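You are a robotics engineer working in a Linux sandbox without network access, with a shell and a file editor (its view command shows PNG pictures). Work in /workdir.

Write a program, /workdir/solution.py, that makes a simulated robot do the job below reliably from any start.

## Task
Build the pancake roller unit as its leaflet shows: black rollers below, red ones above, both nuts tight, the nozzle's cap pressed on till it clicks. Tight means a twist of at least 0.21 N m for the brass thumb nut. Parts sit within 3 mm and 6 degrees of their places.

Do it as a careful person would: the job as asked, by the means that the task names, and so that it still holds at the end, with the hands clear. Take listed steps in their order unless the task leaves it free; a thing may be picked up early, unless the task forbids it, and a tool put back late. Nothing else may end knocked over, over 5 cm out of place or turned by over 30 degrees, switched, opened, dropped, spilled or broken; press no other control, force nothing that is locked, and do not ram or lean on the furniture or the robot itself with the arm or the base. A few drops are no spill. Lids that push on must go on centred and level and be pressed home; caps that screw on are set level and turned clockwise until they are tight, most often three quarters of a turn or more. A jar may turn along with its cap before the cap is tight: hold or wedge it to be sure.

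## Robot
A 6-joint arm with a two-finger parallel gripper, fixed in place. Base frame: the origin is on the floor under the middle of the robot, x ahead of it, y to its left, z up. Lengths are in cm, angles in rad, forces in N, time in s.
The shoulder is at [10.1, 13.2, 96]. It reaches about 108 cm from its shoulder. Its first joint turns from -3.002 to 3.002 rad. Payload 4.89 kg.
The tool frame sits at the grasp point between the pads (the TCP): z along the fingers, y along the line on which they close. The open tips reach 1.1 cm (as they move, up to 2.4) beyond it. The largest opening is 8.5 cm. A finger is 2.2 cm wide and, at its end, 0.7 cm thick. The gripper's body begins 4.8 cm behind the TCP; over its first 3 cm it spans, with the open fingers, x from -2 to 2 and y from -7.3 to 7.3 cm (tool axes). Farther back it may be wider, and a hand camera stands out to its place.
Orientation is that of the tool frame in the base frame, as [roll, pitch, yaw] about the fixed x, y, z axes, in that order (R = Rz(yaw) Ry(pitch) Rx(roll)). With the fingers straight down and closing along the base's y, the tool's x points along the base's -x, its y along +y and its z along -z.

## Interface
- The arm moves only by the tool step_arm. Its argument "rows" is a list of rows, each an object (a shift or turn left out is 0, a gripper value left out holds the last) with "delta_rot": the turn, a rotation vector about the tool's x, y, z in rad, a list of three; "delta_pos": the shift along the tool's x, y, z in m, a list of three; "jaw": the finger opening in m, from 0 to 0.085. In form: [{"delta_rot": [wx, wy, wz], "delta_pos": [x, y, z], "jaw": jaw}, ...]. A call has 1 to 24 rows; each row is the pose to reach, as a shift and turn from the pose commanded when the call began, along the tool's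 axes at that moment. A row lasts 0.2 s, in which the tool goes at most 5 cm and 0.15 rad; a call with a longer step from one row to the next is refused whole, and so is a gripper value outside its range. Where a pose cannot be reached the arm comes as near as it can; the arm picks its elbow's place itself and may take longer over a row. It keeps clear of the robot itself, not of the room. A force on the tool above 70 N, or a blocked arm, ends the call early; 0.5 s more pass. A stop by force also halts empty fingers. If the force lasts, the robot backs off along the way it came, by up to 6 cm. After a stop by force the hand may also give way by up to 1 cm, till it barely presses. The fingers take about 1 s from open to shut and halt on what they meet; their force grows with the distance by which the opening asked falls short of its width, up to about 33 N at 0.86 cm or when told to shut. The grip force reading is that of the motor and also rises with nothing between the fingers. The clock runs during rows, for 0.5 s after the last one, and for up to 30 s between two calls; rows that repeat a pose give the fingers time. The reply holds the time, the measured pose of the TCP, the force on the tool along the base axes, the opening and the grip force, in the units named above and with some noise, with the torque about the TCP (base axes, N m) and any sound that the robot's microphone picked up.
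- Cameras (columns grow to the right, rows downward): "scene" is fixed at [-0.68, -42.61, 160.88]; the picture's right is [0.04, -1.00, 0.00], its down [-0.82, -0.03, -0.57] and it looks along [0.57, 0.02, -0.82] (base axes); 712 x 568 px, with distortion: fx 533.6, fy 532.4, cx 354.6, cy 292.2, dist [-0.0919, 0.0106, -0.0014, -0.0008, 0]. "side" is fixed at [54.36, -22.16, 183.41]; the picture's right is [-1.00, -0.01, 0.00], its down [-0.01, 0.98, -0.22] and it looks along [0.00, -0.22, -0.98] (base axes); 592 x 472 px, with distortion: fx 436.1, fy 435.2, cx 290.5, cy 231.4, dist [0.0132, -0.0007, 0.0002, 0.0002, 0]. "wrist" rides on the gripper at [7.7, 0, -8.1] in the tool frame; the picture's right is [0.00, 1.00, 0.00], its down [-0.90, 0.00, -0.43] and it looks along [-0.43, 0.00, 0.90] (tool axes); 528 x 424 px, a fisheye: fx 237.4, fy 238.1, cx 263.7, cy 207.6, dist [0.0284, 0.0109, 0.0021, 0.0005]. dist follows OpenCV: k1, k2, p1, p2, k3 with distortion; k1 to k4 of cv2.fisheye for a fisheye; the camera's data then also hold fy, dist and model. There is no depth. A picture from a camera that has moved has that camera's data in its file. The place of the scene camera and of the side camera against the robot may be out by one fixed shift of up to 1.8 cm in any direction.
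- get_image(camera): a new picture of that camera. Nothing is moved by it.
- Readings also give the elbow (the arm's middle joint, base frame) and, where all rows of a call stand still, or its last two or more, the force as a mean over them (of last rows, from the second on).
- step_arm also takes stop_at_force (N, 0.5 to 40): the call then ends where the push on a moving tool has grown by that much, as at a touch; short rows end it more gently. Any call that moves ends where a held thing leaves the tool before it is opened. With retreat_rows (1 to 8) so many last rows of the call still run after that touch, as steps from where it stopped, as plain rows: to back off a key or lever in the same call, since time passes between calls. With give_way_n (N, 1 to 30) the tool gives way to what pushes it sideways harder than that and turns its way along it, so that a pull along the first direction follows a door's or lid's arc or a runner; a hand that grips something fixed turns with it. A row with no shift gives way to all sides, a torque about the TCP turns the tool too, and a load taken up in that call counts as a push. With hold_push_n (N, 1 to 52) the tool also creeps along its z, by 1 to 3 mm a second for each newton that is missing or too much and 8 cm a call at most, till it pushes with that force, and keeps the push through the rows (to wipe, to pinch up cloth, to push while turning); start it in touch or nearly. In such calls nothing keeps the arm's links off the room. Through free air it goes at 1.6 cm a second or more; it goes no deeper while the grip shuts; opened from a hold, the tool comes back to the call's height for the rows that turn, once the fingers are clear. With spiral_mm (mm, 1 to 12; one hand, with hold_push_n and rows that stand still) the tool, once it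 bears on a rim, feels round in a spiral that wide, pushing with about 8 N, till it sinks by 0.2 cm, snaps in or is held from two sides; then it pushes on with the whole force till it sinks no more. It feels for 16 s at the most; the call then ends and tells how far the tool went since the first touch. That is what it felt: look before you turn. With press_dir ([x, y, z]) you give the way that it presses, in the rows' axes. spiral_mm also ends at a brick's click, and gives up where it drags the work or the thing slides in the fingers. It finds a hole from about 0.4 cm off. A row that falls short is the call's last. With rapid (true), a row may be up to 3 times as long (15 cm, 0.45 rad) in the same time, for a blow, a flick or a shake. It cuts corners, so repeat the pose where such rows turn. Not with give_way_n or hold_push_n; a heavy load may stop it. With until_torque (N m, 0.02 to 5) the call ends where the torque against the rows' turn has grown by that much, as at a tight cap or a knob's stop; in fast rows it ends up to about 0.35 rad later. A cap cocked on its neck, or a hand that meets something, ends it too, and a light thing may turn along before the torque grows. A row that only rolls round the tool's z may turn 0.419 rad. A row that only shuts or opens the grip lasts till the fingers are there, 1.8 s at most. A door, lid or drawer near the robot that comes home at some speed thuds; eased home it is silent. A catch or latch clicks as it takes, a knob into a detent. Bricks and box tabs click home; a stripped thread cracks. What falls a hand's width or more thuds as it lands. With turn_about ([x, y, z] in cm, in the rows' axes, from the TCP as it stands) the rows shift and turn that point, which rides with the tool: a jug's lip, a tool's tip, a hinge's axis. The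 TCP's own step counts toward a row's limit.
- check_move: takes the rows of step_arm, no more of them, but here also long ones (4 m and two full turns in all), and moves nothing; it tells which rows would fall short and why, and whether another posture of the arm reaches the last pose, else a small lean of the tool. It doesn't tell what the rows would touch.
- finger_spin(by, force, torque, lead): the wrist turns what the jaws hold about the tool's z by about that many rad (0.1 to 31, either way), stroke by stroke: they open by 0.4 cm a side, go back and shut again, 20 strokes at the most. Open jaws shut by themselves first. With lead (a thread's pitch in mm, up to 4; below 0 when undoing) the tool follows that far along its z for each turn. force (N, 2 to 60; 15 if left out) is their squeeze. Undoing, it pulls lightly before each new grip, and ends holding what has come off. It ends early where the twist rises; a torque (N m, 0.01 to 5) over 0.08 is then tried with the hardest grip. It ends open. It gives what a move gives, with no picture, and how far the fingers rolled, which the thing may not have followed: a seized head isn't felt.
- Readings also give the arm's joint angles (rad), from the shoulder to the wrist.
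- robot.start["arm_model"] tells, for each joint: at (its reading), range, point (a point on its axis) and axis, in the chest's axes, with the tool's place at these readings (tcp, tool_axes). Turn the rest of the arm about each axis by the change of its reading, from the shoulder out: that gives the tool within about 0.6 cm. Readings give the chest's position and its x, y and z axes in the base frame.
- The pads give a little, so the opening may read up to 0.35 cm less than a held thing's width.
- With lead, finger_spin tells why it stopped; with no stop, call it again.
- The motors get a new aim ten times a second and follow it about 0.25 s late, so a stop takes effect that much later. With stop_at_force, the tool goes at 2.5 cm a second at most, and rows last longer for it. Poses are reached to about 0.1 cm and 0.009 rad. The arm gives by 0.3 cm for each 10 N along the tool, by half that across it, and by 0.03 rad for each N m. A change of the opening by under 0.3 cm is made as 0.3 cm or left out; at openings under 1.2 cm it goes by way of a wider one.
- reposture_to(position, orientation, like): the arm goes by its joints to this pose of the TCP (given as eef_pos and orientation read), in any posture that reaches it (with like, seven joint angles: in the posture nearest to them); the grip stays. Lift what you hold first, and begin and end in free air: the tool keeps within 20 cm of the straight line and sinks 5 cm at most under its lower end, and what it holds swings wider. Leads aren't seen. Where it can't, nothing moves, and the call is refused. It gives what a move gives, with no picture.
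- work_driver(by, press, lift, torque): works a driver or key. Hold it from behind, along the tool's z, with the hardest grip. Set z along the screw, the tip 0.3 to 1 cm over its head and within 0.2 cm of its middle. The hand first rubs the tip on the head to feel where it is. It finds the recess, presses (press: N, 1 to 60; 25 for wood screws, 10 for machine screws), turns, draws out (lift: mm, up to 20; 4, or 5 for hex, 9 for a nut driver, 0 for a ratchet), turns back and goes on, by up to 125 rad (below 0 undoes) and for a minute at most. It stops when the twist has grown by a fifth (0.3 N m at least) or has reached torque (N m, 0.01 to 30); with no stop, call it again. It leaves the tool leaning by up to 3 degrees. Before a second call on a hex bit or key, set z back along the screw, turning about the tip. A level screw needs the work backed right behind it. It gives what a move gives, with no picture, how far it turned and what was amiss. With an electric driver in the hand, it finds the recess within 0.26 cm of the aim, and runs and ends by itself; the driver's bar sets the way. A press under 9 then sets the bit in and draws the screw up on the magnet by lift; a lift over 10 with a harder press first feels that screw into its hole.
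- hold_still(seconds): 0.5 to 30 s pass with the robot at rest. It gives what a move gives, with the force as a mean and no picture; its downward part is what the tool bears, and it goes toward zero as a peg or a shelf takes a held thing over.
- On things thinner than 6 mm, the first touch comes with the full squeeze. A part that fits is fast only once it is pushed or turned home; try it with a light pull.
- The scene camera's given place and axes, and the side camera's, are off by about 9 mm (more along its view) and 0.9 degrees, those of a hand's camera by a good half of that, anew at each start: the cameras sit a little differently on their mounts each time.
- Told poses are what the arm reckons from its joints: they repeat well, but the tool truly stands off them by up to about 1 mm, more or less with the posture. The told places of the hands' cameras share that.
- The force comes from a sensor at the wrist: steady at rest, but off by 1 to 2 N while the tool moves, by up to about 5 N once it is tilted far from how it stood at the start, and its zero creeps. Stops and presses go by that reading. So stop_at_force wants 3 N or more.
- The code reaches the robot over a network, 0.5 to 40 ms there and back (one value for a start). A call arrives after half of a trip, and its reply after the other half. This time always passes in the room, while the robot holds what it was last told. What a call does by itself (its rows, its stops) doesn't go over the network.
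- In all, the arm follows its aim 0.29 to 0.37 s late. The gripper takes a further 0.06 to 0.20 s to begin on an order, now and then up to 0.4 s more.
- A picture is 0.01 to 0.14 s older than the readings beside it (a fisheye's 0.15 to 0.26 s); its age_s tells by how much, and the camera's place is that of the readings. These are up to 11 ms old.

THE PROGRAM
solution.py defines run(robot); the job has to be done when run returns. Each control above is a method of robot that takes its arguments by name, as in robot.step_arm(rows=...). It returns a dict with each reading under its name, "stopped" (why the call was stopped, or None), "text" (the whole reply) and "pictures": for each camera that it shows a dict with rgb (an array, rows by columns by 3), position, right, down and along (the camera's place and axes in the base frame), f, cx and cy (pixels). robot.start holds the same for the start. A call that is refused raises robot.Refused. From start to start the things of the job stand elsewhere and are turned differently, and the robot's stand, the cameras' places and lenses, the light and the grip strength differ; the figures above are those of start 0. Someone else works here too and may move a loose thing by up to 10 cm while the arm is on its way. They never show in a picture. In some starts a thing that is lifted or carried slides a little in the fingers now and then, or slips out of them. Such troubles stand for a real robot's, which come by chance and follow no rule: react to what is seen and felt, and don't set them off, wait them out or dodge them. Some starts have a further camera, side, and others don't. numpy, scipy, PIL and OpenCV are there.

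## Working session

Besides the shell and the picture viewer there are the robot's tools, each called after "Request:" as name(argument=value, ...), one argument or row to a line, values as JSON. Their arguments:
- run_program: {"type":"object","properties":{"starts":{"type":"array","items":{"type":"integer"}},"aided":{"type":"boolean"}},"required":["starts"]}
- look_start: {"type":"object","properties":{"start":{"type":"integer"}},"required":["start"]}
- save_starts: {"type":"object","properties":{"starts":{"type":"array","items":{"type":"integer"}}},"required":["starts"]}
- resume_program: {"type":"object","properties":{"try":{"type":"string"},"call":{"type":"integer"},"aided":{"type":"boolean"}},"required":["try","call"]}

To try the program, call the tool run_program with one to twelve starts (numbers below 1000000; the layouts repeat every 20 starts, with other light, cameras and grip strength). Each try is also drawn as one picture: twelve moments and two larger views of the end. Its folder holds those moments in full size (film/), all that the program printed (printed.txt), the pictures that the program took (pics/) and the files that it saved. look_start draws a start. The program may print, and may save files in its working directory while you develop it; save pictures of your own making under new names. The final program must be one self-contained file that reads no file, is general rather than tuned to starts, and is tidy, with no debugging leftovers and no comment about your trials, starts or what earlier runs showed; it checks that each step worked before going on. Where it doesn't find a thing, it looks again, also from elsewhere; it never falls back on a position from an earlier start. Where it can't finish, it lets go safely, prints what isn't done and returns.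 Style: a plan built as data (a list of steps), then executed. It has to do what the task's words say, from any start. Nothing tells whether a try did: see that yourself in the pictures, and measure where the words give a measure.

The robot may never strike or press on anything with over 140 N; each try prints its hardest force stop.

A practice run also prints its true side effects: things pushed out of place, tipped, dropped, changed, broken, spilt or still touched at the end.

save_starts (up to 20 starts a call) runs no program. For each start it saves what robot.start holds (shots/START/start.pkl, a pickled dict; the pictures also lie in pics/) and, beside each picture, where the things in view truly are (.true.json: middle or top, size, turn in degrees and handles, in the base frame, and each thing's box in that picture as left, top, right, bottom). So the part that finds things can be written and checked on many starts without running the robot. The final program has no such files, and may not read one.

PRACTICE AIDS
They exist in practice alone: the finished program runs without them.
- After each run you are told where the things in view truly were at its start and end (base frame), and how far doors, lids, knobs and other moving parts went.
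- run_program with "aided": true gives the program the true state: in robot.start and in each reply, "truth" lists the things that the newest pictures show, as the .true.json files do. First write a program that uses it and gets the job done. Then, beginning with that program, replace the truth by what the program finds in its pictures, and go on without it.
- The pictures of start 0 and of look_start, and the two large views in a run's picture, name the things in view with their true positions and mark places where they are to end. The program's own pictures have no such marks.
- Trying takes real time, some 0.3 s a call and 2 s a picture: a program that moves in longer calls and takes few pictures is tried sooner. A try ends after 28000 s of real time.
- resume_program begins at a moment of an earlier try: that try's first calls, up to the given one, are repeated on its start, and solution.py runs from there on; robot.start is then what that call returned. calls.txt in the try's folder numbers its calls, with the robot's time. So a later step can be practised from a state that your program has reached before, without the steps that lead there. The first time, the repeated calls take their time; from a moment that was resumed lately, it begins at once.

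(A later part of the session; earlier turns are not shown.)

```bash
cd /workdir && cat src/g_grip.py src/i_plan.py
```

```text
# ------------------------------------------------------------------- grips

SLANTS = (0, 0.15, -0.15, 0.3, -0.3, 0.45, -0.45, 0.6, -0.6)
SKEWS = (0, 0.35, -0.35, 0.7, -0.7)


@dataclass(eq=False)
class Grip:
    """How a kind of part is taken."""
    width: float
    tips: float  # height of the fingertips' lowest corner in the part
    offsets: tuple = (0.0,)  # where along the part it may be taken
    play: float = 1.4  # how much wider the fingers come down
    release: float = 0.8  # how much wider they leave it
    squeeze: float = 0.9
    yaw: float = 0.0  # of the tool's x in the part
    pitches: tuple = SLANTS

    def tool(self, offset, pitch):
        """The tool's pose in the part."""
        tips = (offset, 0, self.tips + abs(np.sin(pitch)))
        return hand_pose(tips, self.yaw, pitch) @ pose(-tip_reach(self.width) * Z)


def fallen_grips(width, tips, offset=0.0):
    """Grips that lean towards a fallen part's top, and plain ones to move it first."""
    return [Grip(width, tips, (offset,), pitches=(0.96, 1.1, 0)),
            Grip(width, tips, (offset,), pitches=(-0.6, -0.47), yaw=np.pi)]


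GRIPS = {
    PAN: [Grip(0.5, 0.6, (1.3,), play=2.0)],
    BLACK: [Grip(3.6, -0.7, (0, 1, -1, 2, -2), play=1.2)],
    RED: [Grip(3.6, -0.7, (0, 1, -1, 2, -2), play=1.2)],
    SPACER: [Grip(1.7, 1.75), Grip(2.2, 1.5, yaw=np.pi / 2)],
    WIPER: [Grip(1.2, 1.95, (0, 1.5, -1.5, 3, -3), release=0.4)],
    KEEPER: [Grip(1.8, 0.2, (0, 1.5, -1.5, 4, -4, 7, -7))],
    BRIDGE: [Grip(3.4, 0.2, (0, 2, -2, 4, -4))],
    NUT: [Grip(2.8, 0.5)],
    NOZZLE: [Grip(2.94, 2.3, play=1.0)],
    CAP: [Grip(2.34, 0.5, squeeze=0.4)],
    SPACER_ON_EDGE: fallen_grips(1.7, 0.3),
    SPACER_ON_FACE: fallen_grips(2.2, 0.3),
}


@dataclass(eq=False)
class Hold:
    """A way to take one part: the hand's pose and opening, and its pose in the part once shut."""
    grip: Grip
    hand: np.ndarray
    opening: float
    tool: np.ndarray
    gets_on: bool  # whether it serves to seat the part, or to stand it up if it has fallen


def twins(kind, T):
    """The poses in which a part looks as it does at T."""
    count = round(2 * np.pi / kind.period) if kind.period else 24
    return [T @ pose(yaw=2 * np.pi * k / count) for k in range(count)]


def lowest(shape, T):
    return apply(T, shape.hull)[:, 2].min()


# ------------------------------------------------------------------- bench

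class Bench:
    """What is known of the bench and the things on it, and how the hand gets at them."""

    def __init__(self, height):
        self.height = height
        self.frame, self.worktop = None, None
        self.fixed, self.loose, self.built = [], [], []

    @property
    def bodies(self):
        return ([self.frame] if self.frame else []) + self.fixed + self.loose + self.built

    @property
    def middle(self):
        return self.frame.pose[:3, 3]

    def others(self, part):
        return [body for body in self.bodies if body is not part]

    def parts(self, kind):
        """The loose parts of a kind, upright or fallen, nearest first."""
        return sorted((body for body in self.loose if body.kind.upright is kind),
                      key=lambda body: norm(body.pose[:2, 3] - SHOULDER[:2]))

    def seat(self, step):
        return self.frame.pose @ step.seat

    def place_frame(self, T):
        change = T @ inv(self.frame.pose)
        for body in [self.frame] + self.built:
            body.pose = change @ body.pose

    def mark_worktop(self):
        """The stretch of bench that the things stand on."""
        feet = np.vstack([apply(body.pose, body.shape.hull) for body in self.loose + [self.frame]])
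        outline = cv2.convexHull(np.float32(feet[:, :2]))[:, 0]
        self.worktop = Shape().prism(outline, (X, Y, Z), self.height - 20, self.height + 20, False)

    def effort(self, hand, opening, rise, others):
        """How awkward it is to bring the hand straight down by rise to a pose."""
        shape, joints = hand_shape(round(opening, 1)), wrist_joints(hand)
        if not all(reachable(T, 0.3) for T in (hand, shifted(hand, rise * Z))):
            return np.inf
        room = min(other.shape.distance(apply(inv(other.pose), joints)).min() for other in others)
        if min(room, joints[:, 2].min() - self.height) < WRIST_RADIUS or lowest(shape, hand) < self.height + 0.05:
            return np.inf
        gap = min(clearance(shape, T, others) for T in upward(hand, 7.4))
        return np.inf if gap < 0.05 else 2 * max(0, 0.8 - gap) + 0.03 * roll_of(hand) ** 2

    def easiest(self, kind, T, tool, opening, rise, others):
        """The least effort among the twins of T, and that twin."""
        return min(((self.effort(twin @ tool, opening, rise, others), twin) for twin in twins(kind, T)),
                   key=lambda option: option[0])

    def sequel(self, part, grip, tool, step):
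        """The effort of seating a part that is held so, or of standing a fallen one up."""
        opening = grip.width + grip.release
        if part.kind.righted:
            return 0 if lowest(hand_shape(round(opening, 1)), inv(part.kind.fall) @ tool) > 0.15 else np.inf
        seat = shifted(self.seat(step), step.short * Z)
        return self.easiest(part.kind, seat, tool, opening, step.rise, self.others(part))[0]

    def choose_hold(self, part, step=None):
        """The easiest way to take a part, and one that gets it on if the step is given.

        Without a step the fingers may also come down askew and turn a bar as they shut.
        """
        others = self.others(part)
        skews = SKEWS if step is None and part.kind in (KEEPER, BRIDGE, WIPER) else (0,)
        options = [(2 * abs(pitch) + 0.25 * abs(offset) + 5 * abs(skew), grip, offset, pitch, skew)
                   for grip in GRIPS[part.kind] for offset, pitch, skew in product(grip.offsets, grip.pitches, skews)]
        least, best = np.inf, None
        for cost, grip, offset, pitch, skew in sorted(options, key=lambda option: option[0]):
            if cost >= least:
                break
            tool = grip.tool(offset, pitch)
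            turn = pose(offset * X, skew) @ pose(-offset * X)
            opening = (grip.width + 2.2 * abs(np.sin(skew))) / np.cos(skew) + grip.play
            pick, twin = self.easiest(part.kind, part.pose, turn @ tool, opening, 2.5, others)
            cost += pick + (np.inf if skew and clearance(part.shape, twin @ turn, others) < 0.5 else 0)
            if cost < least and step:
                cost += self.sequel(part, grip, tool, step)
            if cost < least:
                least, best = cost, Hold(grip, twin @ turn @ tool, opening, tool, step is not None)
        return best

    def free_spots(self, part):
        """Places where the part can be put down, handiest first."""
        if part.kind.rest:
            return [body.pose for body in self.fixed if body.kind is None
                    and clearance(part.shape, body.pose, self.loose) > 0]
        points = (self.middle + square(42, 2.0)).reshape(-1, 3)
        room = np.min([body.shape.distance(apply(inv(body.pose), points + 0.5 * Z)) for body in self.bodies], 0)
        room = np.minimum(room, 3 - self.worktop.distance(points))
        merit = np.minimum(room, 9) - 0.15 * abs(norm((points - SHOULDER)[:, :2]) - 65)
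        spots = (pose(points[i], yaw) for i in np.argsort(-merit)[:80] for yaw in np.arange(4) * np.pi / 4)
        return [T for T in spots if self.worktop.distance(apply(T, part.shape.hull)).max() < 0
                and clearance(part.shape, T, self.bodies) > 1]


# -------------------------------------------------------------------- plan

@dataclass(eq=False)
class Step:
    kind: Kind
    seat: np.ndarray  # the part's place in the frame
    entry: float  # the height in the frame at which its origin first meets the unit
    finish: object = None  # what is done once it is there
    short: float = 0.0  # how far above its seat the hand has to leave it
    proud: float = 0.0  # how far above its seat it may stop before it is finished
    force: float = 6.0  # the push at which the part counts as stopped

    @property
    def rise(self):
        """How far above its seat the part is aimed."""
        return self.entry - self.seat[2, 3] - self.short + GAP


ACROSS = np.pi / 2
PLAN = [
    Step(PAN, pose((0, 0, FLOOR), ACROSS), STUD_TOP),
    *[Step(BLACK, pose((x * ROLLER_X, 0, 5.05), ACROSS), WALL_TOP + 0.5) for x in SIDES],
    *[Step(SPACER, pose((x * ROLLER_X, y * WALL_Y, 5.55)), WALL_TOP) for x in SIDES for y in SIDES],
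    *[Step(RED, pose((x * ROLLER_X, 0, 9.25), ACROSS), WALL_TOP + 0.5) for x in SIDES],
    Step(WIPER, pose((WIPER_X, 0, 7.05), ACROSS), WALL_TOP, short=1.9),
    *[Step(KEEPER, pose((0, y * WALL_Y, WALL_TOP)), STUD_TOP) for y in SIDES],
    Step(BRIDGE, pose((0, 0, 10.85), ACROSS), STUD_TOP),
    *[Step(NUT, pose((0, y * WALL_Y, 11.85)), STUD_TOP, Job.tighten, proud=0.7) for y in SIDES],
    Step(NOZZLE, pose((0, 0, 9.75)), 11.85),
    Step(CAP, pose((0, 0, 13.15)), 14.55, Job.snap_on, proud=0.3),
]


def run(robot):
    job, done = Job(robot), 0
    try:
        job.survey()
        for step in PLAN:
            job.build(step)
            done += 1
    except (Trouble, robot.Refused) as trouble:
        print(f"Stopped: {trouble}. Not done:", ", ".join(step.kind.name for step in PLAN[done:]))
    try:
        job.stand_clear()
    except (Trouble, robot.Refused) as trouble:
        print(f"The hand is not clear: {trouble}")
```

```bash
cd /workdir && cat src/h_job.py
```

```text
# --------------------------------------------------------------------- job

BENCH_GUESS = 74.0
CRUISE, HOVER, GAP = 17.5, 4.0, 0.6
REACH_ROUND_FRAME = 58
NUT_TWIST, NUT_PITCH = 0.3, 1.0
SEARCH_ORDER = (RED, BLACK, SPACER, WIPER, CAP, NUT, BRIDGE, PAN, KEEPER, STAND, NOZZLE)


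class Job:
    """The skills that build the unit."""

    def __init__(self, robot):
        self.robot, self.arm, self.bench = robot, Arm(robot), Bench(BENCH_GUESS)
        self.mount = np.eye(4)
        self.held, self.hold = None, None

    # ---- moving

    def follow(self, path, jaw=None, rest=0, **options):
        """Runs through the poses and checks that what was held still is."""
        arrived = self.arm.follow(path, jaw, rest, **options)
        if self.held and jaw is None and self.arm.opening < self.hold.opening - 0.25:
            part, self.held = self.held, None
            raise Lost("it slipped out of the fingers", (self.arm.pose @ inv(self.hold.tool))[:3, 3])
        return arrived

    def move(self, path, jaw=None, rest=0):
        if not self.follow(joined([self.arm.aim] + path), jaw, rest):
            raise Trouble(f"the arm was stopped: {self.arm.reply['stopped'] or 'out of reach'}")

    def load(self, hand):
        """The shapes that move with the hand, and their poses."""
        shapes = [(hand_shape(round(self.arm.opening, 1)), hand)]
        return shapes + ([(self.held.shape, hand @ inv(self.hold.tool))] if self.held else [])

    def rise(self, hand):
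        """Poses from hand up to where it and its load pass over the unit."""
        bottom = min(lowest(shape, T) for shape, T in self.load(hand))
        return upward(hand, max(0.0, self.bench.height + CRUISE - bottom))

    def travel(self, target, jaw=None):
        """Up, across and down to the target, round the leaflet if need be."""
        up, down = self.rise(self.arm.aim), self.rise(target)
        tall = [body for body in self.bench.fixed if body.kind is LEAFLET]
        routes = [sweep(up[-1], down[-1])]
        for back in (5, 10, 20):
            a, b = (shifted(T, back * unit((SHOULDER - T[:3, 3]) * [1, 1, 0])) for T in (up[-1], down[-1]))
            routes.append(sweep(a, b))
        across = max(routes, key=lambda route: min(
            [1.5] + [clearance(shape, T, tall) for hand in route for shape, T in self.load(hand)]))
        if jaw is not None and len(up) > 2:
            self.move(up[1:])
            up = up[-1:]
        self.move(up[1:] + across + down[::-1], jaw, rest=1)

    def lower(self, target, force, step=0.4):
        """Goes to the target unless something is in the way; the height that is left."""
        self.follow(straight(self.arm.aim, target, step), rest=1, stop_at_force=force)
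        return self.arm.pose[2, 3] - target[2, 3]

    def set_jaw(self, opening):
        self.follow([self.arm.aim], np.clip(opening, 0, 8.5), rest=5)

    # ---- looking

    def look(self):
        view = View(self.robot.get_image(camera="wrist")["pictures"]["wrist"], self.mount)
        view.blockers = [(hand_shape(round(self.arm.opening, 1), False), self.arm.pose, 0.1)]
        view.blockers += [(shape, T, 0.2) for shape, T in self.load(self.arm.pose)[1:]]
        return view

    def look_down_on(self, point):
        """A view from high above a point of the bench, or from as near to that as is free."""
        outward = unit((point - SHOULDER) * [1, 1, 0])
        hand = hand_pose((0, 0, 0), np.arctan2(-outward[1], -outward[0]), -0.17)
        hand[:3, 3] = *(point + 7 * outward)[:2], self.bench.height + 25
        hand = drawn_in(hand)
        while clearance(hand_shape(8.5), hand, self.bench.fixed) < 2.5:
            hand = shifted(hand, -2 * outward)
        self.travel(hand, None if self.held or self.arm.opening > 8 else 8.5)
        return self.look()

    def scan(self, centre, depths, widths):
        """Views over rows of points before and behind centre, as seen from the shoulder."""
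        offset = centre - SHOULDER
        radius, bearing, views = norm(offset[:2]), np.arctan2(offset[1], offset[0]), []
        for row, depth in enumerate(depths):
            for width in widths[::(-1) ** row]:
                distance = max(radius + depth, 38)
                views.append(self.look_down_on(SHOULDER + distance * heading(bearing + width / distance)))
        return views

    def sight_frame(self):
        """Roughly where the scene camera shows the frame's walls; else where that camera looks."""
        view = View(self.robot.start["pictures"]["scene"])
        ahead = view.eye + view.pose[:3, 2] * (self.bench.height + 6 - view.eye[2]) / view.pose[2, 2]
        points = ahead + square(50, 0.5)
        walls = view.likeness(((-0.3, -0.08), (-0.1, 0.05), (-9, 0.4)))
        share = cv2.GaussianBlur(view.sample(view.project(points), walls) * view.shows(points), (0, 0), 10)
        share *= norm((points - SHOULDER)[..., :2]) < 92
        return points[np.unravel_index(share.argmax(), share.shape)] if share.max() > 0.1 else ahead

    def find_frame(self, views, centre, half):
        """Finds the frame and, along with it, a first estimate of the camera's mount."""
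        start = self.mount.copy()
        for body in islice(candidates(FRAME, views, np.r_[centre[:2], self.bench.height], half, []), 3):
            if fit(body, views, UPRIGHT, (8, 6) + COARSE, mount=self.mount) > 0.45:
                self.bench.frame = body
                return True
            self.mount[:] = start
        return False

    def fit_mount(self, views, spreads):
        return fit(self.bench.frame, views, UPRIGHT, spreads, mount=self.mount)

    def calibrate(self, views):
        """Fits the camera's mount and the frame to views from all sides, and feels for its height."""
        frame = self.bench.frame
        hands = [hand_pose(self.bench.middle + (CRUISE + 1.5) * Z - 3 * heading(yaw), yaw)
                 for yaw in yaw_of(frame.pose) + 0.3 + np.arange(4) * np.pi / 2]
        for hand in sorted(hands, key=roll_of):
            roll = roll_of(hand)
            self.travel(hand @ pose(yaw=np.clip(roll, -2.8, 2.8) - roll))
            views.append(self.look())
        self.fit_mount(views, (8, 6) + COARSE)
        turned = Body(FRAME.shape, frame.pose @ pose(yaw=np.pi))
        if fit(turned, views) > fit(frame, views):
            frame.pose = turned.pose
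        self.feel_height()
        if self.fit_mount(views, COARSE) < 0.5:
            raise Trouble("the frame could not be measured")

    def feel_height(self):
        """Touches the top of a wall with the shut fingertips."""
        spots = [self.bench.frame.pose @ hand_pose((-7.2, y * WALL_Y, WALL_TOP + tip_reach(0)), yaw)
                 for y in (-1, 1) for yaw in (0, np.pi)]
        spot = min(spots, key=lambda T: abs(roll_of(T)) + 9 * (not reachable(shifted(T, 3 * Z))))
        self.travel(shifted(spot, 2.5 * Z), 0)
        left = self.lower(shifted(spot, -2 * Z), 3, 0.12)
        if not 0.2 < left < 4:
            raise Trouble("the frame's wall was not felt where it was seen")
        self.bench.height += left - 2
        for body in self.bench.bodies:
            body.pose = shifted(body.pose, (left - 2) * Z)

    def survey(self):
        """Finds the frame, the leaflet and the parts."""
        bench, centre = self.bench, self.sight_frame()
        views = self.scan(centre, (-28,), (-42, -21, 0, 20, 40))
        if not self.find_frame(views, centre, 30):
            views += self.scan(centre, (-15,), (60, 30, 10, -10, -30, -50))
            if not self.find_frame(views, centre, 60):
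                raise Trouble("the frame was not found")
        views += self.scan(bench.middle, (-9,), (40, 20, 0, -20, -40))
        self.fit_mount(views, COARSE)
        bench.fixed = find([LEAFLET], 1, views, bench.middle, REACH_ROUND_FRAME, [bench.frame])
        views += self.scan(bench.middle, (10,), (-44, -24, 0, 18, 36))
        self.calibrate(views)
        bench.fixed = find([LEAFLET], 1, views, bench.middle, REACH_ROUND_FRAME, [bench.frame])
        for kind in SEARCH_ORDER:
            self.take_stock([kind], views, bench.middle, REACH_ROUND_FRAME)
        bench.fixed += [Body(cradle_shape(), body.pose) for body in bench.loose if body.kind.rest]
        bench.mark_worktop()

    def take_stock(self, kinds, views, centre, half):
        """Adds the things of one sort, in any of these stances, that were missing and that the views show."""
        bench, sort = self.bench, kinds[0].upright
        wanted = max(1, sum(step.kind is sort for step in PLAN))
        missing = wanted - sum(bool(body.kind) and body.kind.upright is sort for body in bench.bodies)
        found = find(kinds, missing, views, np.r_[centre[:2], bench.height], half, bench.bodies) if missing else []
        (bench.loose if sort in GRIPS else bench.fixed).extend(found)
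        return found

    def search(self, kind, near):
        """Looks for a missing part, first round a point and then all over the bench."""
        stances = [stance for stance in GRIPS if stance.upright is kind]
        scans = [(near, (-8, 4), (-8, 8), 25),
                 (self.bench.middle, (-30, -10, 10, 25), (-48, -28, -9, 9, 28, 48), REACH_ROUND_FRAME)]
        for centre, depths, widths, half in scans:
            if self.take_stock(stances, self.scan(centre, depths, widths), centre, half):
                return

    def track_frame(self, view):
        frame = Body(FRAME.shape, self.bench.frame.pose)
        others = self.bench.others(self.bench.frame)
        if fit(frame, [view], (0.3, 0.3, 0.02, 1e-4, 1e-4, 0.02), (3,) + FINE, others) > 0.4:
            self.bench.place_frame(frame.pose)

    # ---- taking

    def plan_hold(self, step):
        """The nearest part for the step that the hand can get at, and how."""
        if not self.bench.parts(step.kind):
            self.search(step.kind, self.bench.middle)
        if not self.bench.parts(step.kind):
            raise Trouble("it was not found")
        for purpose, part in product((step, None), self.bench.parts(step.kind)):
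            if hold := self.bench.choose_hold(part, purpose):
                return part, hold
        raise Trouble("the hand cannot get at it")

    def take(self, step):
        """Picks up a part of the step's kind."""
        part, hold = self.plan_hold(step)
        self.travel(upward(hold.hand, HOVER)[-1], hold.opening)
        before = part.pose
        if fit(part, [self.look()], UPRIGHT, (4, 3) + FINE, self.bench.bodies) < 0.4:
            self.bench.loose.remove(part)
            raise Lost("it was not where it had been seen", before[:3, 3])
        change = part.pose @ inv(before) if part.kind.period else pose((part.pose - before)[:3, 3])
        hand = change @ hold.hand
        self.move(upward(hand, HOVER)[:0:-1])
        if self.lower(hand, 6) > 0.3:
            raise Trouble("the fingers met something on the way down")
        self.set_jaw(hold.grip.width - hold.grip.squeeze)
        if abs(self.arm.opening + 0.05 - hold.grip.width) > 0.3:
            self.set_jaw(hold.opening)
            raise Trouble("the fingers did not close on it")
        miss = inv(hand) @ self.arm.pose
        hold.tool = hold.tool @ pose(miss[:3, 3] * [1, 0, 1], rotvec=rotvec_of(miss) * Y)
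        hold.opening = self.arm.opening
        self.bench.loose.remove(part)
        self.held, self.hold = part, hold

    def sight_held(self):
        """Measures how the held part lies in the fingers; it may have slid."""
        view, part, hand = self.look(), self.held, self.arm.pose
        unhindered = copy(view)
        unhindered.blockers = view.blockers[:1]
        part.pose = hand @ inv(self.hold.tool)
        pads = hand @ pose((tip_reach(self.arm.opening) - 0.5) * Z)
        slid = Body(part.shape, part.pose)
        support = fit(part, [unhindered], (0.1, 0.03, 0.01, 0.004, 0.02, 0.006), (3,) + FINE, pivot=pads)
        if fit(slid, [unhindered], (0.5, 0.03, 0.5, 0.004, 0.2, 0.006), (8, 6, 4, 3) + FINE, pivot=pads) > support + 0.22:
            part.pose = slid.pose
        self.hold.tool = inv(part.pose) @ hand
        return view

    def let_go(self, into):
        """Opens the fingers a little and counts the part to a list."""
        part, grip = self.held, self.hold.grip
        part.pose = self.arm.pose @ inv(self.hold.tool)
        self.held = None
        into.append(part)
        self.set_jaw(grip.width + grip.release)
        return part

    def set_down(self, step=None):
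        """Puts the held part on the bench; for a step, where a grip that gets it on can be taken."""
        bench, part, hold = self.bench, self.held, self.hold
        if part.kind.righted and hold.gets_on:
            hold.tool, hold.gets_on = inv(part.kind.fall) @ hold.tool, False
            part.kind, part.shape = part.kind.righted, part.kind.righted.shape
        for spot in bench.free_spots(part):
            cost, twin = bench.easiest(part.kind, spot, hold.tool, hold.grip.width + hold.grip.play, 2.5, bench.bodies)
            if cost < 1.5 and (not step or bench.choose_hold(Body(part.shape, twin, part.kind), step)):
                break
        else:
            raise Trouble("there is no free place to put it down")
        self.travel(shifted(twin @ hold.tool, 2.5 * Z))
        self.sight_held()
        self.move([shifted(twin @ hold.tool, 1.5 * Z)])
        self.lower(shifted(twin @ hold.tool, -0.5 * Z), 3, 0.12)
        self.let_go(bench.loose)
        part.pose = twin
        self.set_jaw(hold.grip.width + hold.grip.play)

    # ---- fitting

    def feel_in(self, force):
        """Feels round for the way in, and pushes the part down as far as it goes."""
        down = -self.arm.aim[2, :3]
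        self.follow([self.arm.aim], rest=1, hold_push_n=force, spiral_mm=4, press_dir=down.tolist())
        self.arm.aim = self.arm.pose

    def insert(self, step):
        """Brings the held part over its seat, aims by sight, and lowers it by touch."""
        bench, hold = self.bench, self.hold
        seat = shifted(bench.seat(step), step.short * Z)
        twin = bench.easiest(step.kind, seat, hold.tool, hold.grip.width + hold.grip.release, step.rise, bench.bodies)[1]
        turn = inv(seat) @ twin

        def hand(height):
            return shifted(bench.seat(step) @ turn @ hold.tool, (step.short + height) * Z)

        self.travel(hand(step.rise))
        for attempt in range(4):
            self.track_frame(self.sight_held())
            self.move([hand(step.rise)])
            left = self.lower(hand(-0.1), step.force, 0.3) - 0.1
            if left > 0.25 + step.proud and not step.short:
                self.feel_in(10)
                left = self.arm.pose[2, 3] - hand(0)[2, 3]
            if left < 0.25 + step.proud:
                return
            self.move([shifted(self.arm.aim, (step.rise - left) * Z), hand(step.rise)], rest=1)
        raise Trouble("it does not go in")

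    def inspect(self, step, part):
        """Looks at a part that was left in the unit; how it lies in its seat."""
        self.move(upward(self.arm.aim, min(step.rise, 4) + 2.5)[1:], rest=1)
        view = self.look()
        self.track_frame(view)
        seat = min(twins(part.kind, self.bench.seat(step)), key=lambda T: norm(rotvec_of(inv(T) @ part.pose)))
        part.pose = seat
        support = fit(part, [view], (0.2, 0.2, 0.03, 0.02, 0.02, 0.02), (3,) + FINE, self.bench.bodies)
        return support, inv(seat) @ part.pose

    def upright_over(self, point, opening):
        """Brings the hand, fingers down, to 2.5 cm over where its tips are at the point."""
        bench = self.bench
        hands = [hand_pose(point + tip_reach(opening) * Z, yaw) for yaw in np.arange(24) * np.pi / 12]
        hand = min(hands, key=lambda T: bench.effort(T, opening, 2.5, bench.fixed + [bench.frame])
                   + norm(rotvec_of(inv(T) @ self.arm.aim)) / 20)
        self.move(upward(self.arm.aim, max(0.0, point[2] + 5 - self.arm.aim[2, 3])))
        self.move(sweep(self.arm.aim, shifted(hand, 2.5 * Z)), opening, rest=1)
        return hand

    def tighten(self, step, nut):
        """Spins a nut down its stud until the twist is reached."""
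        grip = GRIPS[NUT][0]
        hand = self.upright_over(nut.pose[:3, 3] + grip.tips * Z, grip.width + 1.2)
        self.track_frame(self.look())
        hand[:2, 3] = self.bench.seat(step)[:2, 3]
        self.move([shifted(hand, 2 * Z)])
        for call in range(8):
            self.lower(hand, 6)
            reply = self.arm.read(self.robot.finger_spin(by=31, force=15, torque=NUT_TWIST, lead=NUT_PITCH))
            self.arm.aim = self.arm.pose
            if "rose to the torque" in (reply["stopped"] or ""):
                return
            hand = hand_pose(np.r_[hand[:2, 3], self.arm.pose[2, 3]], yaw_of(self.arm.pose))
        raise Trouble("the nut does not come tight")

    def snap_on(self, step, cap):
        """Presses the cap with the shut fingertips, harder and harder, until it clicks."""
        hand = self.upright_over(cap.pose[:3, 3] + CAP.level * Z, 0)
        self.lower(shifted(hand, -0.5 * Z), 4, 0.15)
        for push in range(25):
            if "snap" in self.arm.sounds:
                return
            if self.arm.reply["force"][2] > 55:
                break
            self.move([shifted(self.arm.aim, -0.2 * Z)], rest=2)
        raise Trouble("the cap does not click")

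    def fetch(self, step):
        """Ends with a part for the step in a grip that suits its seat."""
        for regrip in range(5):
            self.take(step)
            if self.hold.gets_on and self.held.kind is step.kind:
                return
            self.set_down(step)
        raise Trouble("no grip suits its seat")

    def build(self, step):
        for attempt in range(6):
            try:
                if self.held:
                    self.set_down(step)
                self.fetch(step)
                self.arm.sounds.clear()
                self.insert(step)
                break
            except Lost as lost:
                print(f"{step.kind.name}: {lost}")
                self.search(step.kind, lost.near)
            except Trouble as trouble:
                print(f"{step.kind.name}: {trouble}")
        else:
            raise Trouble("it could not be put in")
        part = self.let_go(self.bench.built)
        if step.finish:
            step.finish(self, step, part)
        self.inspect(step, part)

    def stand_clear(self):
        """Puts down what is still held, and lifts the hand off the work."""
        if self.held:
            self.set_down()
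        self.move(self.rise(self.arm.aim)[1:], rest=1)
```

```bash
cd /workdir && cat mk.py dev/trace.py dev/lg.sh dev/sc.py dev/data.py; ls runs | tail -30
```

```text
import sys,glob,pickle
src=''.join(open(f).read() for f in sorted(glob.glob('/workdir/src/[a-z]_*.py')))
a=sys.argv[1:]
if a!=['final']:
    st=open(glob.glob(f'/workdir/runs/{a[0]}*/state{a[1]}.pkl')[0],'rb').read() if a else None
    if st: print('resume call',pickle.loads(st)['n'])
    import os
    src+=f'\nHOOK={os.environ.get("HOOK","")!r}\nSTATE={st!r}\nLAST={int(a[2]) if len(a)>2 else 99}\n'+open('/workdir/dev/trace.py').read()
open('/workdir/solution.py','w').write(src)


# dev tracing
import time as _t, pickle as _pk, sys as _sys, builtins as _bi
np.set_printoptions(suppress=True, precision=2, linewidth=200)
_log = open("log.txt", "w"); _short = []
def P(*a): _bi.print(*a, file=_log, flush=True)
def print(*a): P("##", *a); _bi.print(*a)
_fit = fit; _fits = open("fits.pkl", "wb")
_look = Job.look
def _l(self):
    v = _look(self); v.call, v.hand, v.opening = self.robot.n, self.arm.pose, self.arm.opening
    return v
Job.look = _l
_depth = [0]
def fit(body, views, *a, **k):
    T0 = body.pose; r = _fit(body, views, *a, **k)
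    if not _depth[0]:
        d = inv(T0) @ body.pose
        if len(views) == 1:
            _pk.dump(dict(by=_sys._getframe(1).f_code.co_name, kind=body.kind and body.kind.name, T0=T0, T=body.pose, sup=r, call=views[0].call, hand=views[0].hand, opening=views[0].opening), _fits); _fits.flush()
        P(f"    fit {_sys._getframe(1).f_code.co_name} {body.kind.name if body.kind else '-'} n={len(views)} sup={r:.2f} d={d[:3,3]} r={np.degrees(rotvec_of(d)).round(1)}")
    return r
_find = find
def find(kinds, *a, **k):
    _depth[0] += 1
    r = _find(kinds, *a, **k); _depth[0] -= 1
    P("    find", kinds[0].name, [(kinds.index(b.kind), round(float(b.merit), 2), b.pose[:2, 3].round(1).tolist()) for b in r]); return r
def _wrap(name, show=lambda j, r: "", out=P):
    f = getattr(Job, name)
    def g(self, *a, **k):
        r = f(self, *a, **k)
        out(f"  {name} t={self.arm.reply['time']:.0f} #{self.robot.n}", show(self, r)); return r
    setattr(Job, name, g)
_wrap("lower", lambda j, r: f"left={r:.2f} F={j.arm.reply['force']} stop={bool(j.arm.reply['stopped'])}")
_wrap("set_jaw", lambda j, r: f"open={j.arm.opening} g={j.arm.reply['grasp_force']}")
_wrap("feel_height", lambda j, r: f"bench={j.bench.height:.2f}")
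_wrap("calibrate", lambda j, r: f"{j.mount[:3,3]} {rotvec_of(j.mount)*1000} frame {j.bench.middle} {np.degrees(yaw_of(j.bench.frame.pose)):.1f}")
_wrap("sight_frame", lambda j, r: f"{r}")
_wrap("set_down", lambda j, r: f"{j.bench.loose[-1].pose[:3,3]}", print)
_wrap("feel_in", lambda j, r: f"F={j.arm.reply['force']} {j.arm.reply['stopped']}", print)
_wrap("plan_hold", lambda j, r: f"{r[0].kind.name} {r[0].pose[:2,3]} pitch={np.arcsin(r[1].hand[2,0]):.2f} off={r[1].tool[0,3]:.1f} open={r[1].opening:.1f} on={r[1].gets_on}")
_follow = Arm.follow
def _f(self, path, jaw=None, rest=0, **o):
    r = _follow(self, path, jaw, rest, **o)
    P(f"      err {len(path)} rest={rest} {int(r)} {(self.pose - self.aim)[:3,3]} {np.degrees(rotvec_of(self.pose @ inv(self.aim)))}")
    return r
class _Robot:
    def __init__(s, r): s.r = r; s.n = 0; s.start = r.start; s.Refused = r.Refused
    def __getattr__(s, k):
        f = getattr(s.r, k)
        def g(*a, **kw):
            s.n += 1; r = f(*a, **kw)
            if k != "get_image":
                if k != "step_arm" or "spiral_mm" in kw or "out of reach" in r["text"] or r.get("heard") or (r["stopped"] and "as much as was asked" not in r["stopped"]):
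                    P("   !", s.n, k, r["stopped"], r.get("heard"), r["eef_pos"], r["grip_width"], r["text"][:r["text"].find("time:")][:400].replace("\n", " | "))
            return r
        return g
_build = Job.build
def _b(self, step, *a, **k):
    i = PLAN.index(step); P(f"STEP {i} {step.kind.name} #{self.robot.n} t={self.arm.reply['time']:.0f} cpu={_t.process_time():.0f}"); b = self.bench
    _K = [None, FRAME, LEAFLET, STAND, *GRIPS]
    enc = lambda L: [(b.kind.name if b.kind else None, b.pose, _K.index(b.kind)) for b in L]
    _pk.dump(dict(i=i, n=self.robot.n, mount=self.mount, bench=b.height, aim=self.arm.aim, top=b.worktop.hull, fixed=enc([b.frame] + b.fixed), loose=enc(b.loose), built=enc(b.built)), open(f"state{i}.pkl", "wb"))
    return _build(self, step, *a, **k)
Job.build = _b
_run = run
def run(robot):
    robot = _Robot(robot)
    if STATE:
        S = _pk.loads(STATE); _K = [None, FRAME, LEAFLET, STAND, *GRIPS]; KN = {k.name: k for k in _K[:0:-1]}; robot.n = S["n"]
        def survey(self):
            dec = lambda L: [Body((k := (_K[e[2]] if e[0].startswith("fallen") else KN[e[0]])).shape, e[1], k) if e[0] else Body(cradle_shape(), e[1]) for e in L]
            b = self.bench; self.mount[:] = S["mount"]; b.height = S["bench"]; self.arm.aim = S["aim"]
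            b.fixed, b.loose, b.built = dec(S["fixed"]), dec(S["loose"]), dec(S["built"]); b.frame = b.fixed.pop(0)
            b.worktop = Shape().prism(cv2.convexHull(np.float32(S['top'][:, :2]))[:, 0], (X, Y, Z), 50, 99, False)
        Job.survey = survey
        _b2 = Job.build
        Job.build = lambda self, step, *a, **k: _b2(self, step, *a, **k) if S["i"] <= PLAN.index(step) < LAST else None
    exec(HOOK, globals())
    _run(robot)
#!/bin/bash
# lg.sh RUNPREFIX step [laststep] : compact log of steps
f=$(ls -d /workdir/runs/$1* | head -1)/log.txt
awk -v a=$2 -v b=${3:-$2} '/^STEP/{s=$2;on=(s>=a&&s<=b)} a<0&&!/^STEP/&&!seen{print} /^STEP/{seen=1} on' $f | grep -v "^##   feel_in\|sight_held - .*xx" | sed -e 's/ *fit //; s/ n=1//; s/  */ /g; s/\[ /[/g; s/ \]/]/g; s/-0\. /0 /g; s/ 0\. / 0 /g; s/\[0\. /[0 /g; s/-\?0\.\]/0]/g; s/; the commanded pose[^N]*//; s/stopped in row//; s/sight_held/held/; s/track_frame -/frame/; s/stop=False//' | cut -c1-${W:-170}
from data import *
import sys
# sc.py RUN zoom call... : wrist pics by call number (nearest get_image at or after), fits overlaid
run=sys.argv[1]; k=float(sys.argv[2]); d=glob.glob(f'/workdir/runs/{run}*')[0]
P={c:v for c,v,s in runpics(run)}
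F=fits(run); ims=[]
for a in sys.argv[3:]:
    c=min(x for x in P if x>=int(a)); v=P[c]
    im=cv2.resize(np.clip(255*(v.rgb/255)**.85,0,255),None,fx=k,fy=k,interpolation=cv2.INTER_CUBIC).clip(0,255).astype(np.uint8)
    f=[f for f in F if f['call']==c and f['kind']]
    if f and not os.environ.get('RAW'):
        e=Edges(v,KN[f[0]['kind']].shape,f[0]['T'],2)
        for p in (v.project(e.points) if e.count else []): cv2.circle(im,tuple((((p+.5)*k-.5)*16).astype(int)),12,(255,0,255),-1,cv2.LINE_AA,4)
    if k>1.6: im=im[int(110*k):int(350*k),int(140*k):int(390*k)].copy()
    cv2.putText(im,str(c),(4,16),0,.6,(255,255,0),2); ims.append(im)
save('/tmp/a.png',[ims[i:i+3] for i in range(0,len(ims),3)])
from lib import *
def loadpic(f):
    d=json.load(open(f[:-4]+'.json')); d['rgb']=cv2.imread(f)[...,::-1].copy(); return d
def rundir(s): return glob.glob(f'/workdir/runs/00[567]_start{s}')[0]
def pics(s): return [loadpic(f) for f in sorted(glob.glob(rundir(s)+'/pics/*_wrist.png'))[1:]]
def start(s): return pickle.load(open(f'/workdir/shots/{s}/start.pkl','rb'))
def truth(s):
    th={}
    for f in glob.glob(f'/workdir/shots/{s}/pics/*.true.json'):
        for t in json.load(open(f))['things']: th[(t['name'],tuple(t['centre']))]=t
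    return list(th.values())

NOM=pose((7.745,-.05,-8.115)); NOM[:3,:3]=np.array([[0,-.9028,-.4301],[1,0,0],[0,-.4301,.9028]])
OPEN=hand_shape(8.5,False)
def views(s,M):
    V=[View(p,M) for p in pics(s)]
    for v in V: v.hand=v.told@inv(NOM); v.blockers=[(OPEN,v.hand,.15)]
    return V
def tpose(t):
    n=t['name']; y=np.radians(t['yaw'])
    if n.endswith('roller'): return pose(t['centre'],y+np.pi/2)
    return pose([*t['centre'][:2],74],y+(np.pi/2 if n in('crumb pan','yellow wiper','white bridge') else 0))
KN={k.name:k for k in (FRAME,LEAFLET,STAND,*GRIPS)[::-1]}
def runpics(run):
    """yields (call, View with .hand, state before that call)"""
    d=glob.glob(f'/workdir/runs/{run}*')[0]
    calls=[int(l.split()[0]) for l in open(d+'/calls.txt') if 'get_image' in l]
    fs=sorted(glob.glob(d+'/pics/*_wrist.png'))[1:]
    S=sorted((pickle.load(open(f,'rb')) for f in glob.glob(d+'/state*.pkl')),key=lambda s:s['n'])
    for c,f in zip(calls[::-1],fs[::-1]):
        s=([x for x in S if x['n']<c] or S[:1])[-1]
        v=View(loadpic(f),s['mount'].copy()); v.hand=v.told@inv(NOM); v.file=f
        yield c,v,s
def fits(run):
    f=open(glob.glob(f'/workdir/runs/{run}*')[0]+'/fits.pkl','rb'); out=[]
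    while True:
        try: out.append(pickle.load(f))
        except EOFError: return out
006_start7
006_start8
006_start9
007_start11
007_start12
007_start13
007_start14
007_start15
007_start16
007_start17
007_start18
007_start19
008_start0
009_start0
010_start0
011_start0
012_start0
013_start0
014_start1
014_start2
014_start3
014_start4
015_start1
016_start4
017_start15
017_start19
017_start2
017_start3
017_start6
017_start9
```

View /workdir/start0/pics/000_scene.png

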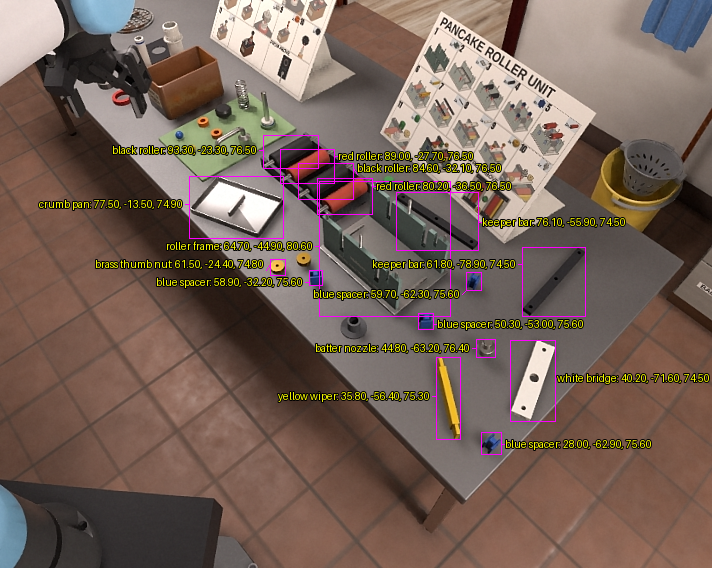

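```bash
cd /workdir && cat dev/dims.py; cat dev/lib.py; cat dev/s2.py
```

```text
from data import *
import sys
np.set_printoptions(suppress=True,precision=3,linewidth=200)
def collect(names,runs,far=44):
    objs=[]
    for run in runs:
        P={c:(v,s) for c,v,s in runpics(run)}; F=fits(run); op={f['call']:f['opening'] for f in F}
        for c,(v,s) in P.items(): v.blockers=[(hand_shape(round(op.get(c,8.5),1),False),v.hand,.15)]
        s0=pickle.load(open(glob.glob(f'/workdir/runs/{run}*/state0.pkl')[0],'rb'))
        last=None
        for f in F:
            if f['kind'] not in names: continue
            v=P[f['call']][0]
            if f['by']=='take' and f['sup']>.45:
                V=[v]
                if any(e[0]==f['kind'] and norm((e[1]-f['T'])[:3,3])<.7 for e in s0['loose']):
                    V+=[w for c,(w,s) in P.items() if c<s0['n'] and norm(w.eye-f['T'][:3,3])<far and w.sees(f['T'][None,:3,3]+Z,[(FRAME.shape,s0['fixed'][0][1],1)])[0]]
                objs.append([f['T'],V,'take'])
            if f['by']=='sight_held' and last=='take' and f['sup']>.45: objs.append([f['T0'],[v],'held'])
            if f['by']=='inspect' and f['sup']>.5 and f['kind'] in('thumb nut','nozzle','cap','red roller'): objs.append([f['T'],[v],'seat'])
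            last=f['by']
    return objs
def dimfit(build,x0,sig,objs,sched=(4,3,2,2,1.5,1,1,1,1)):
    x=np.array(x0,float); n=len(x); sig=np.array(sig,float)*np.ones(n)
    for spread in sched:
        sh=build(*x); shs=[build(*(x+1e-6*e)) for e in np.eye(n)]
        H=np.diag(1/sig**2); g=-(x-x0)/sig**2; blocks=[]
        for o in objs:
            T=o[0]; J=[];r=[];w=[]
            for v in o[1]:
                e=Edges(v,sh,T,max(2,2*spread))
                if not e.count: continue
                eye=apply(inv(T),v.eye); P0=apply(T,sh.samples(eye)[0]); idx=norm(e.points[:,None]-P0).argmin(1); cols=[]
                for s1 in shs:
                    P1=apply(T,s1.samples(eye)[0]); cols.append(((P1[idx]-P0[idx])*e.gain).sum(1)/1e-6 if len(P1)==len(P0) else np.zeros(e.count))
                m,ww=e.peaks(spread); J.append(np.c_[np.array(cols).T,e.by_body(T)[:,[0,1,5]]]); r.append(m); w.append(ww/(1+(m/(.6*spread))**2)**2)
            if not J: blocks.append(None); continue
            J=np.vstack(J);r=np.concatenate(r);w=np.concatenate(w); A=J.T@(w[:,None]*J); b=J.T@(w*r)
            C=np.linalg.inv(A[n:,n:]+np.eye(3)); H+=A[:n,:n]-A[:n,n:]@C@A[n:,:n]; g+=b[:n]-A[:n,n:]@C@b[n:]; blocks.append((A,b,C))
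        d=np.linalg.solve(H,g); x+=d
        for o,B in zip(objs,blocks):
            if B: p=B[2]@(B[1][n:]-B[0][n:,:n]@d); o[0]=nudge(o[0],np.r_[p[:2],0,0,0,p[2]])
    return x
def report(sh,objs):
    out=[]
    for T,V,by in objs:
        b=Body(sh,T)
        if by=='take':
            s=fit(b,V[:1],UPRIGHT,(3,)+FINE); d=(b.pose-T)[:3,3]; h=V[0].hand
            if len(V)>2: out.append((0,s,d@h[:3,0],0,0))
        elif by=='held':
            h=V[0].hand; s=fit(b,V,(0.5,0.03,0.5,0.004,0.2,0.006),(8,6,4,3)+FINE,pivot=h@pose(1.8*Z)); D=inv(h)@b.pose@inv(T)@h
            out.append((1,s,*(apply(D,[0,0,1.8])-[0,0,1.8])[[0,2]],np.degrees(rotvec_of(D)[1])))
    out=np.array(out)
    for k,name in enumerate(('take','held')):
        o=out[out[:,0]==k][:,1:]; print('  ',name,len(o),'med',np.median(o,0).round(2),'min',o.min(0).round(2),'max',o.max(0).round(2))
R=['017_start2','017_start3','017_start6','017_start9','017_start15','017_start19']
JOBS=dict(
 pan=(['crumb pan'],lambda *x:pan_shape(*x),[5.5,8.5,5.3,8.25,1.55,3,.3,1.8,.3,.05],[.2]*9+[.03]),
 roller=(['red roller','black roller'],roller_shape,[1.8,5,.1,.1,.5,7.5],.1),
 nut=(['thumb nut'],lambda a,z,r,h,o:round_shape((a,0),(a,z),(r,z),(r,h),hole=o),[.9,.5,1.37,1.6,.3],[.1,.1,.1,.01,.1]),
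 cap=(['cap'],lambda r,z,q,h:round_shape((r,0),(r,z),(q,h)),[1.17,1.7,1.0,1.9],.1),
 nozzle=(['nozzle'],lambda a,z0,s,z1,r,z2,q,z3,n,z4,t:round_shape((a,0),(s,z0),(s,z1),(r,z1),(r,z2),(q,z3),(n,z3),(n,z4),(t,4.8)),[.4,.8,.7,2.1,1.5,3.25,1.35,3.4,.76,4.65,.68],.1),
 wiper=(['wiper'],lambda a,b,c,d,h,lo,hi:Shape(.3).box(both(a),both(b),(0,h)).box((a,c),both(d),(lo,hi)).box((-c,-a),both(d),(lo,hi)),[5.2,.6,6.9,.3,2.7,0,2.7],.1),
)
if __name__=='__main__':
  ims=[]
  for name in sys.argv[1:]:
    names,build,x0,sig=JOBS[name]; objs=collect(names,R); x=dimfit(build,x0,sig,objs); print(name,len(objs),x); sh=build(*x); report(sh,objs)
    pick=[o for o in objs if o[2]=='take'][:2]+[o for o in objs if o[2]=='held'][:2]
    ims.append([overlay(o[1][0],[(sh,o[0])],5 if name in('nut','cap','nozzle') else 2,5) for o in pick[::1 if name in('nut','cap','nozzle') else 2]])
  save('/tmp/a.png',ims)
import glob,pickle,json,os
src=''.join(open(f).read() for f in sorted(glob.glob('/workdir/src/[a-z]_*.py')))
exec(compile(src,'solution','exec'))
def ortho(v,T,xr,yr,res,axes=(X,Y),img=None):
    xs=np.arange(xr[0],xr[1],res)+res/2; ys=np.arange(yr[1],yr[0],-res)-res/2
    A,B=np.meshgrid(xs,ys); P=apply(T,A[...,None]*axes[0]+B[...,None]*axes[1])
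    uv=v.project(P).astype(np.float32)
    return np.clip(cv2.remap(v.rgb if img is None else img,uv[...,0],uv[...,1],cv2.INTER_CUBIC),0,255).astype(np.uint8)
def grid(im,xr,yr,res,step=1.0):
    im=im.copy()
    for x in np.arange(np.ceil(xr[0]/step)*step,xr[1],step):
        for y in np.arange(np.ceil(yr[0]/step)*step,yr[1],step):
            cv2.circle(im,(int((x-xr[0])/res),int((yr[1]-y)/res)),1,(255,0,255),-1)
        cv2.putText(im,f'{x:g}',(int((x-xr[0])/res)-6,10),0,0.35,(255,255,0))
    for y in np.arange(np.ceil(yr[0]/step)*step,yr[1],step): cv2.putText(im,f'{y:g}',(0,int((yr[1]-y)/res)+4),0,0.35,(255,255,0))
    return im
def save(name,rows):
    rows=[np.hstack([np.pad(i,((0,max(j.shape[0] for j in r)-i.shape[0]),(0,0),(0,0))) for i in r]) for r in rows]
    w=max(r.shape[1] for r in rows)
    cv2.imwrite(name,np.vstack([np.pad(r,((0,0),(0,w-r.shape[1]),(0,0))) for r in rows])[...,::-1].astype(np.uint8))
def overlay(v,items,k=3,pad=12,gain=1.0):
    pts=[]
    for shape,T in items:
        e=Edges(v,shape,T,2,[(s,t,0.0) for s,t in items if s is not shape or t is not T])
        if e.count: pts.append(v.project(e.points))
    if not pts: return np.zeros((10,10,3),np.uint8)
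    pts=np.vstack(pts); lo=np.maximum(pts.min(0)-pad,0).astype(int); hi=np.minimum(pts.max(0)+pad,v.size).astype(int)
    im=np.clip(gain*cv2.resize(v.rgb[lo[1]:hi[1],lo[0]:hi[0]],None,fx=k,fy=k,interpolation=cv2.INTER_CUBIC),0,255).astype(np.uint8)
    for p in pts: cv2.circle(im,tuple((((p-lo+.5)*k-.5)*16).astype(int)),16,(255,0,255),-1,cv2.LINE_AA,4)
    return im
def gfit(build,x0,obs,sig,M,free_mount=True,sched=(6,4,3,2,1.5,1.2,1,1),verbose=True):
    """build(x)-> dict name:(shape,T); obs: list (name,view). dims+poses by finite differences"""
    x=np.array(x0,float); sig=np.array(sig,float)
    for spread in sched:
        B=build(x); Bs=[]
        for j in range(len(x)):
            d=x.copy(); d[j]+=1e-6; Bs.append(build(d))
        J=[];r=[];w=[];per=[]
        for name,v in obs:
            sh,T=B[name][:2]
            if len(B[name])>2: T=v.hand@T
            e=Edges(v,sh,T,max(2,2*spread))
            if not e.count: continue
            m,ww=e.peaks(spread)
            eye=apply(inv(T),v.eye); P0=apply(T,sh.samples(eye)[0])
            idx=np.array([np.argmin(norm(P0-p)) for p in e.points])
            cols=[]
            for b in Bs:
                T1=b[name][1] if len(b[name])==2 else v.hand@b[name][1]
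                P1=apply(T1,b[name][0].samples(apply(inv(T1),v.eye))[0])
                cols.append(((P1[idx]-P0[idx])*e.gain).sum(1)/1e-6 if len(P1)==len(P0) else np.zeros(e.count))
            J.append(np.c_[np.array(cols).T,e.by_mount()*free_mount]); r.append(m); w.append(ww)
            per.append((name,round(float(np.median(np.abs(m[ww>.5]))),2) if (ww>.5).any() else None))
        J=np.vstack(J);r=np.concatenate(r);w=np.concatenate(w); d=np.zeros(J.shape[1])
        for _ in range(6):
            W=w/(1+((r-J@d)/(0.4*spread))**2)**2
            pr=1/np.r_[sig,[.5]*3,[.02]*3]**2
            d=np.linalg.solve(J.T@(W[:,None]*J)+np.diag(pr),J.T@(W*r))
        x+=d[:-6]; M[:]=nudge(M,d[-6:])
    if verbose: print(per); print('mount',M[:3,3].round(3),rotvec_of(M).round(4))
    return x
from data import *
import sys
for run,c0,c1,truthxy in (('014_start1',129,140,(65,-58.7)),('014_start3',159,166,(33.2,-66)),('009',0,0,None)):
    if not truthxy: continue
    P=[(c,v,s) for c,v,s in runpics(run) if c0<=c<=c1 and v.hand[2,3]>95][::-1][:4]
    V=[v for c,v,s in P]; s=P[0][2]
    for v in V: v.blockers=[(OPEN,v.hand,.1)]
    others=[Body(KN[n].shape,T,KN[n]) for n,T in s['fixed']+s['built']+s['loose'] if n and n!='spacer']
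    print(run,[c for c,v,s in P])
    for k in (SPACER,SPACER_ON_EDGE,SPACER_ON_FACE):
        k.least=0
        r=find([k],2,V,np.r_[truthxy,s['bench']],25,others)
        print(k.name,[(round(float(b.merit),2),b.pose[:2,3].round(1).tolist(),round(np.degrees(yaw_of(b.pose))),round(fit(b,V),2)) for b in r])
# upright spacers against the fallen models
for run in ('014_start1','014_start2','014_start3','014_start4'):
    P=[(c,v,s) for c,v,s in runpics(run)][::-1][:15]; V=[v for c,v,s in P]; s=P[0][2]
    for v in V: v.blockers=[(OPEN,v.hand,.1)]
    others=[Body(KN[n].shape,T,KN[n]) for n,T in s['fixed']+s['built']+s['loose'] if n and n!='spacer']
    for k in (SPACER,SPACER_ON_EDGE,SPACER_ON_FACE):
        r=find([k],5,V,s['fixed'][0][1][:3,3],58,others)
        print(run,k.name,[round(float(b.merit),2) for b in r])
```

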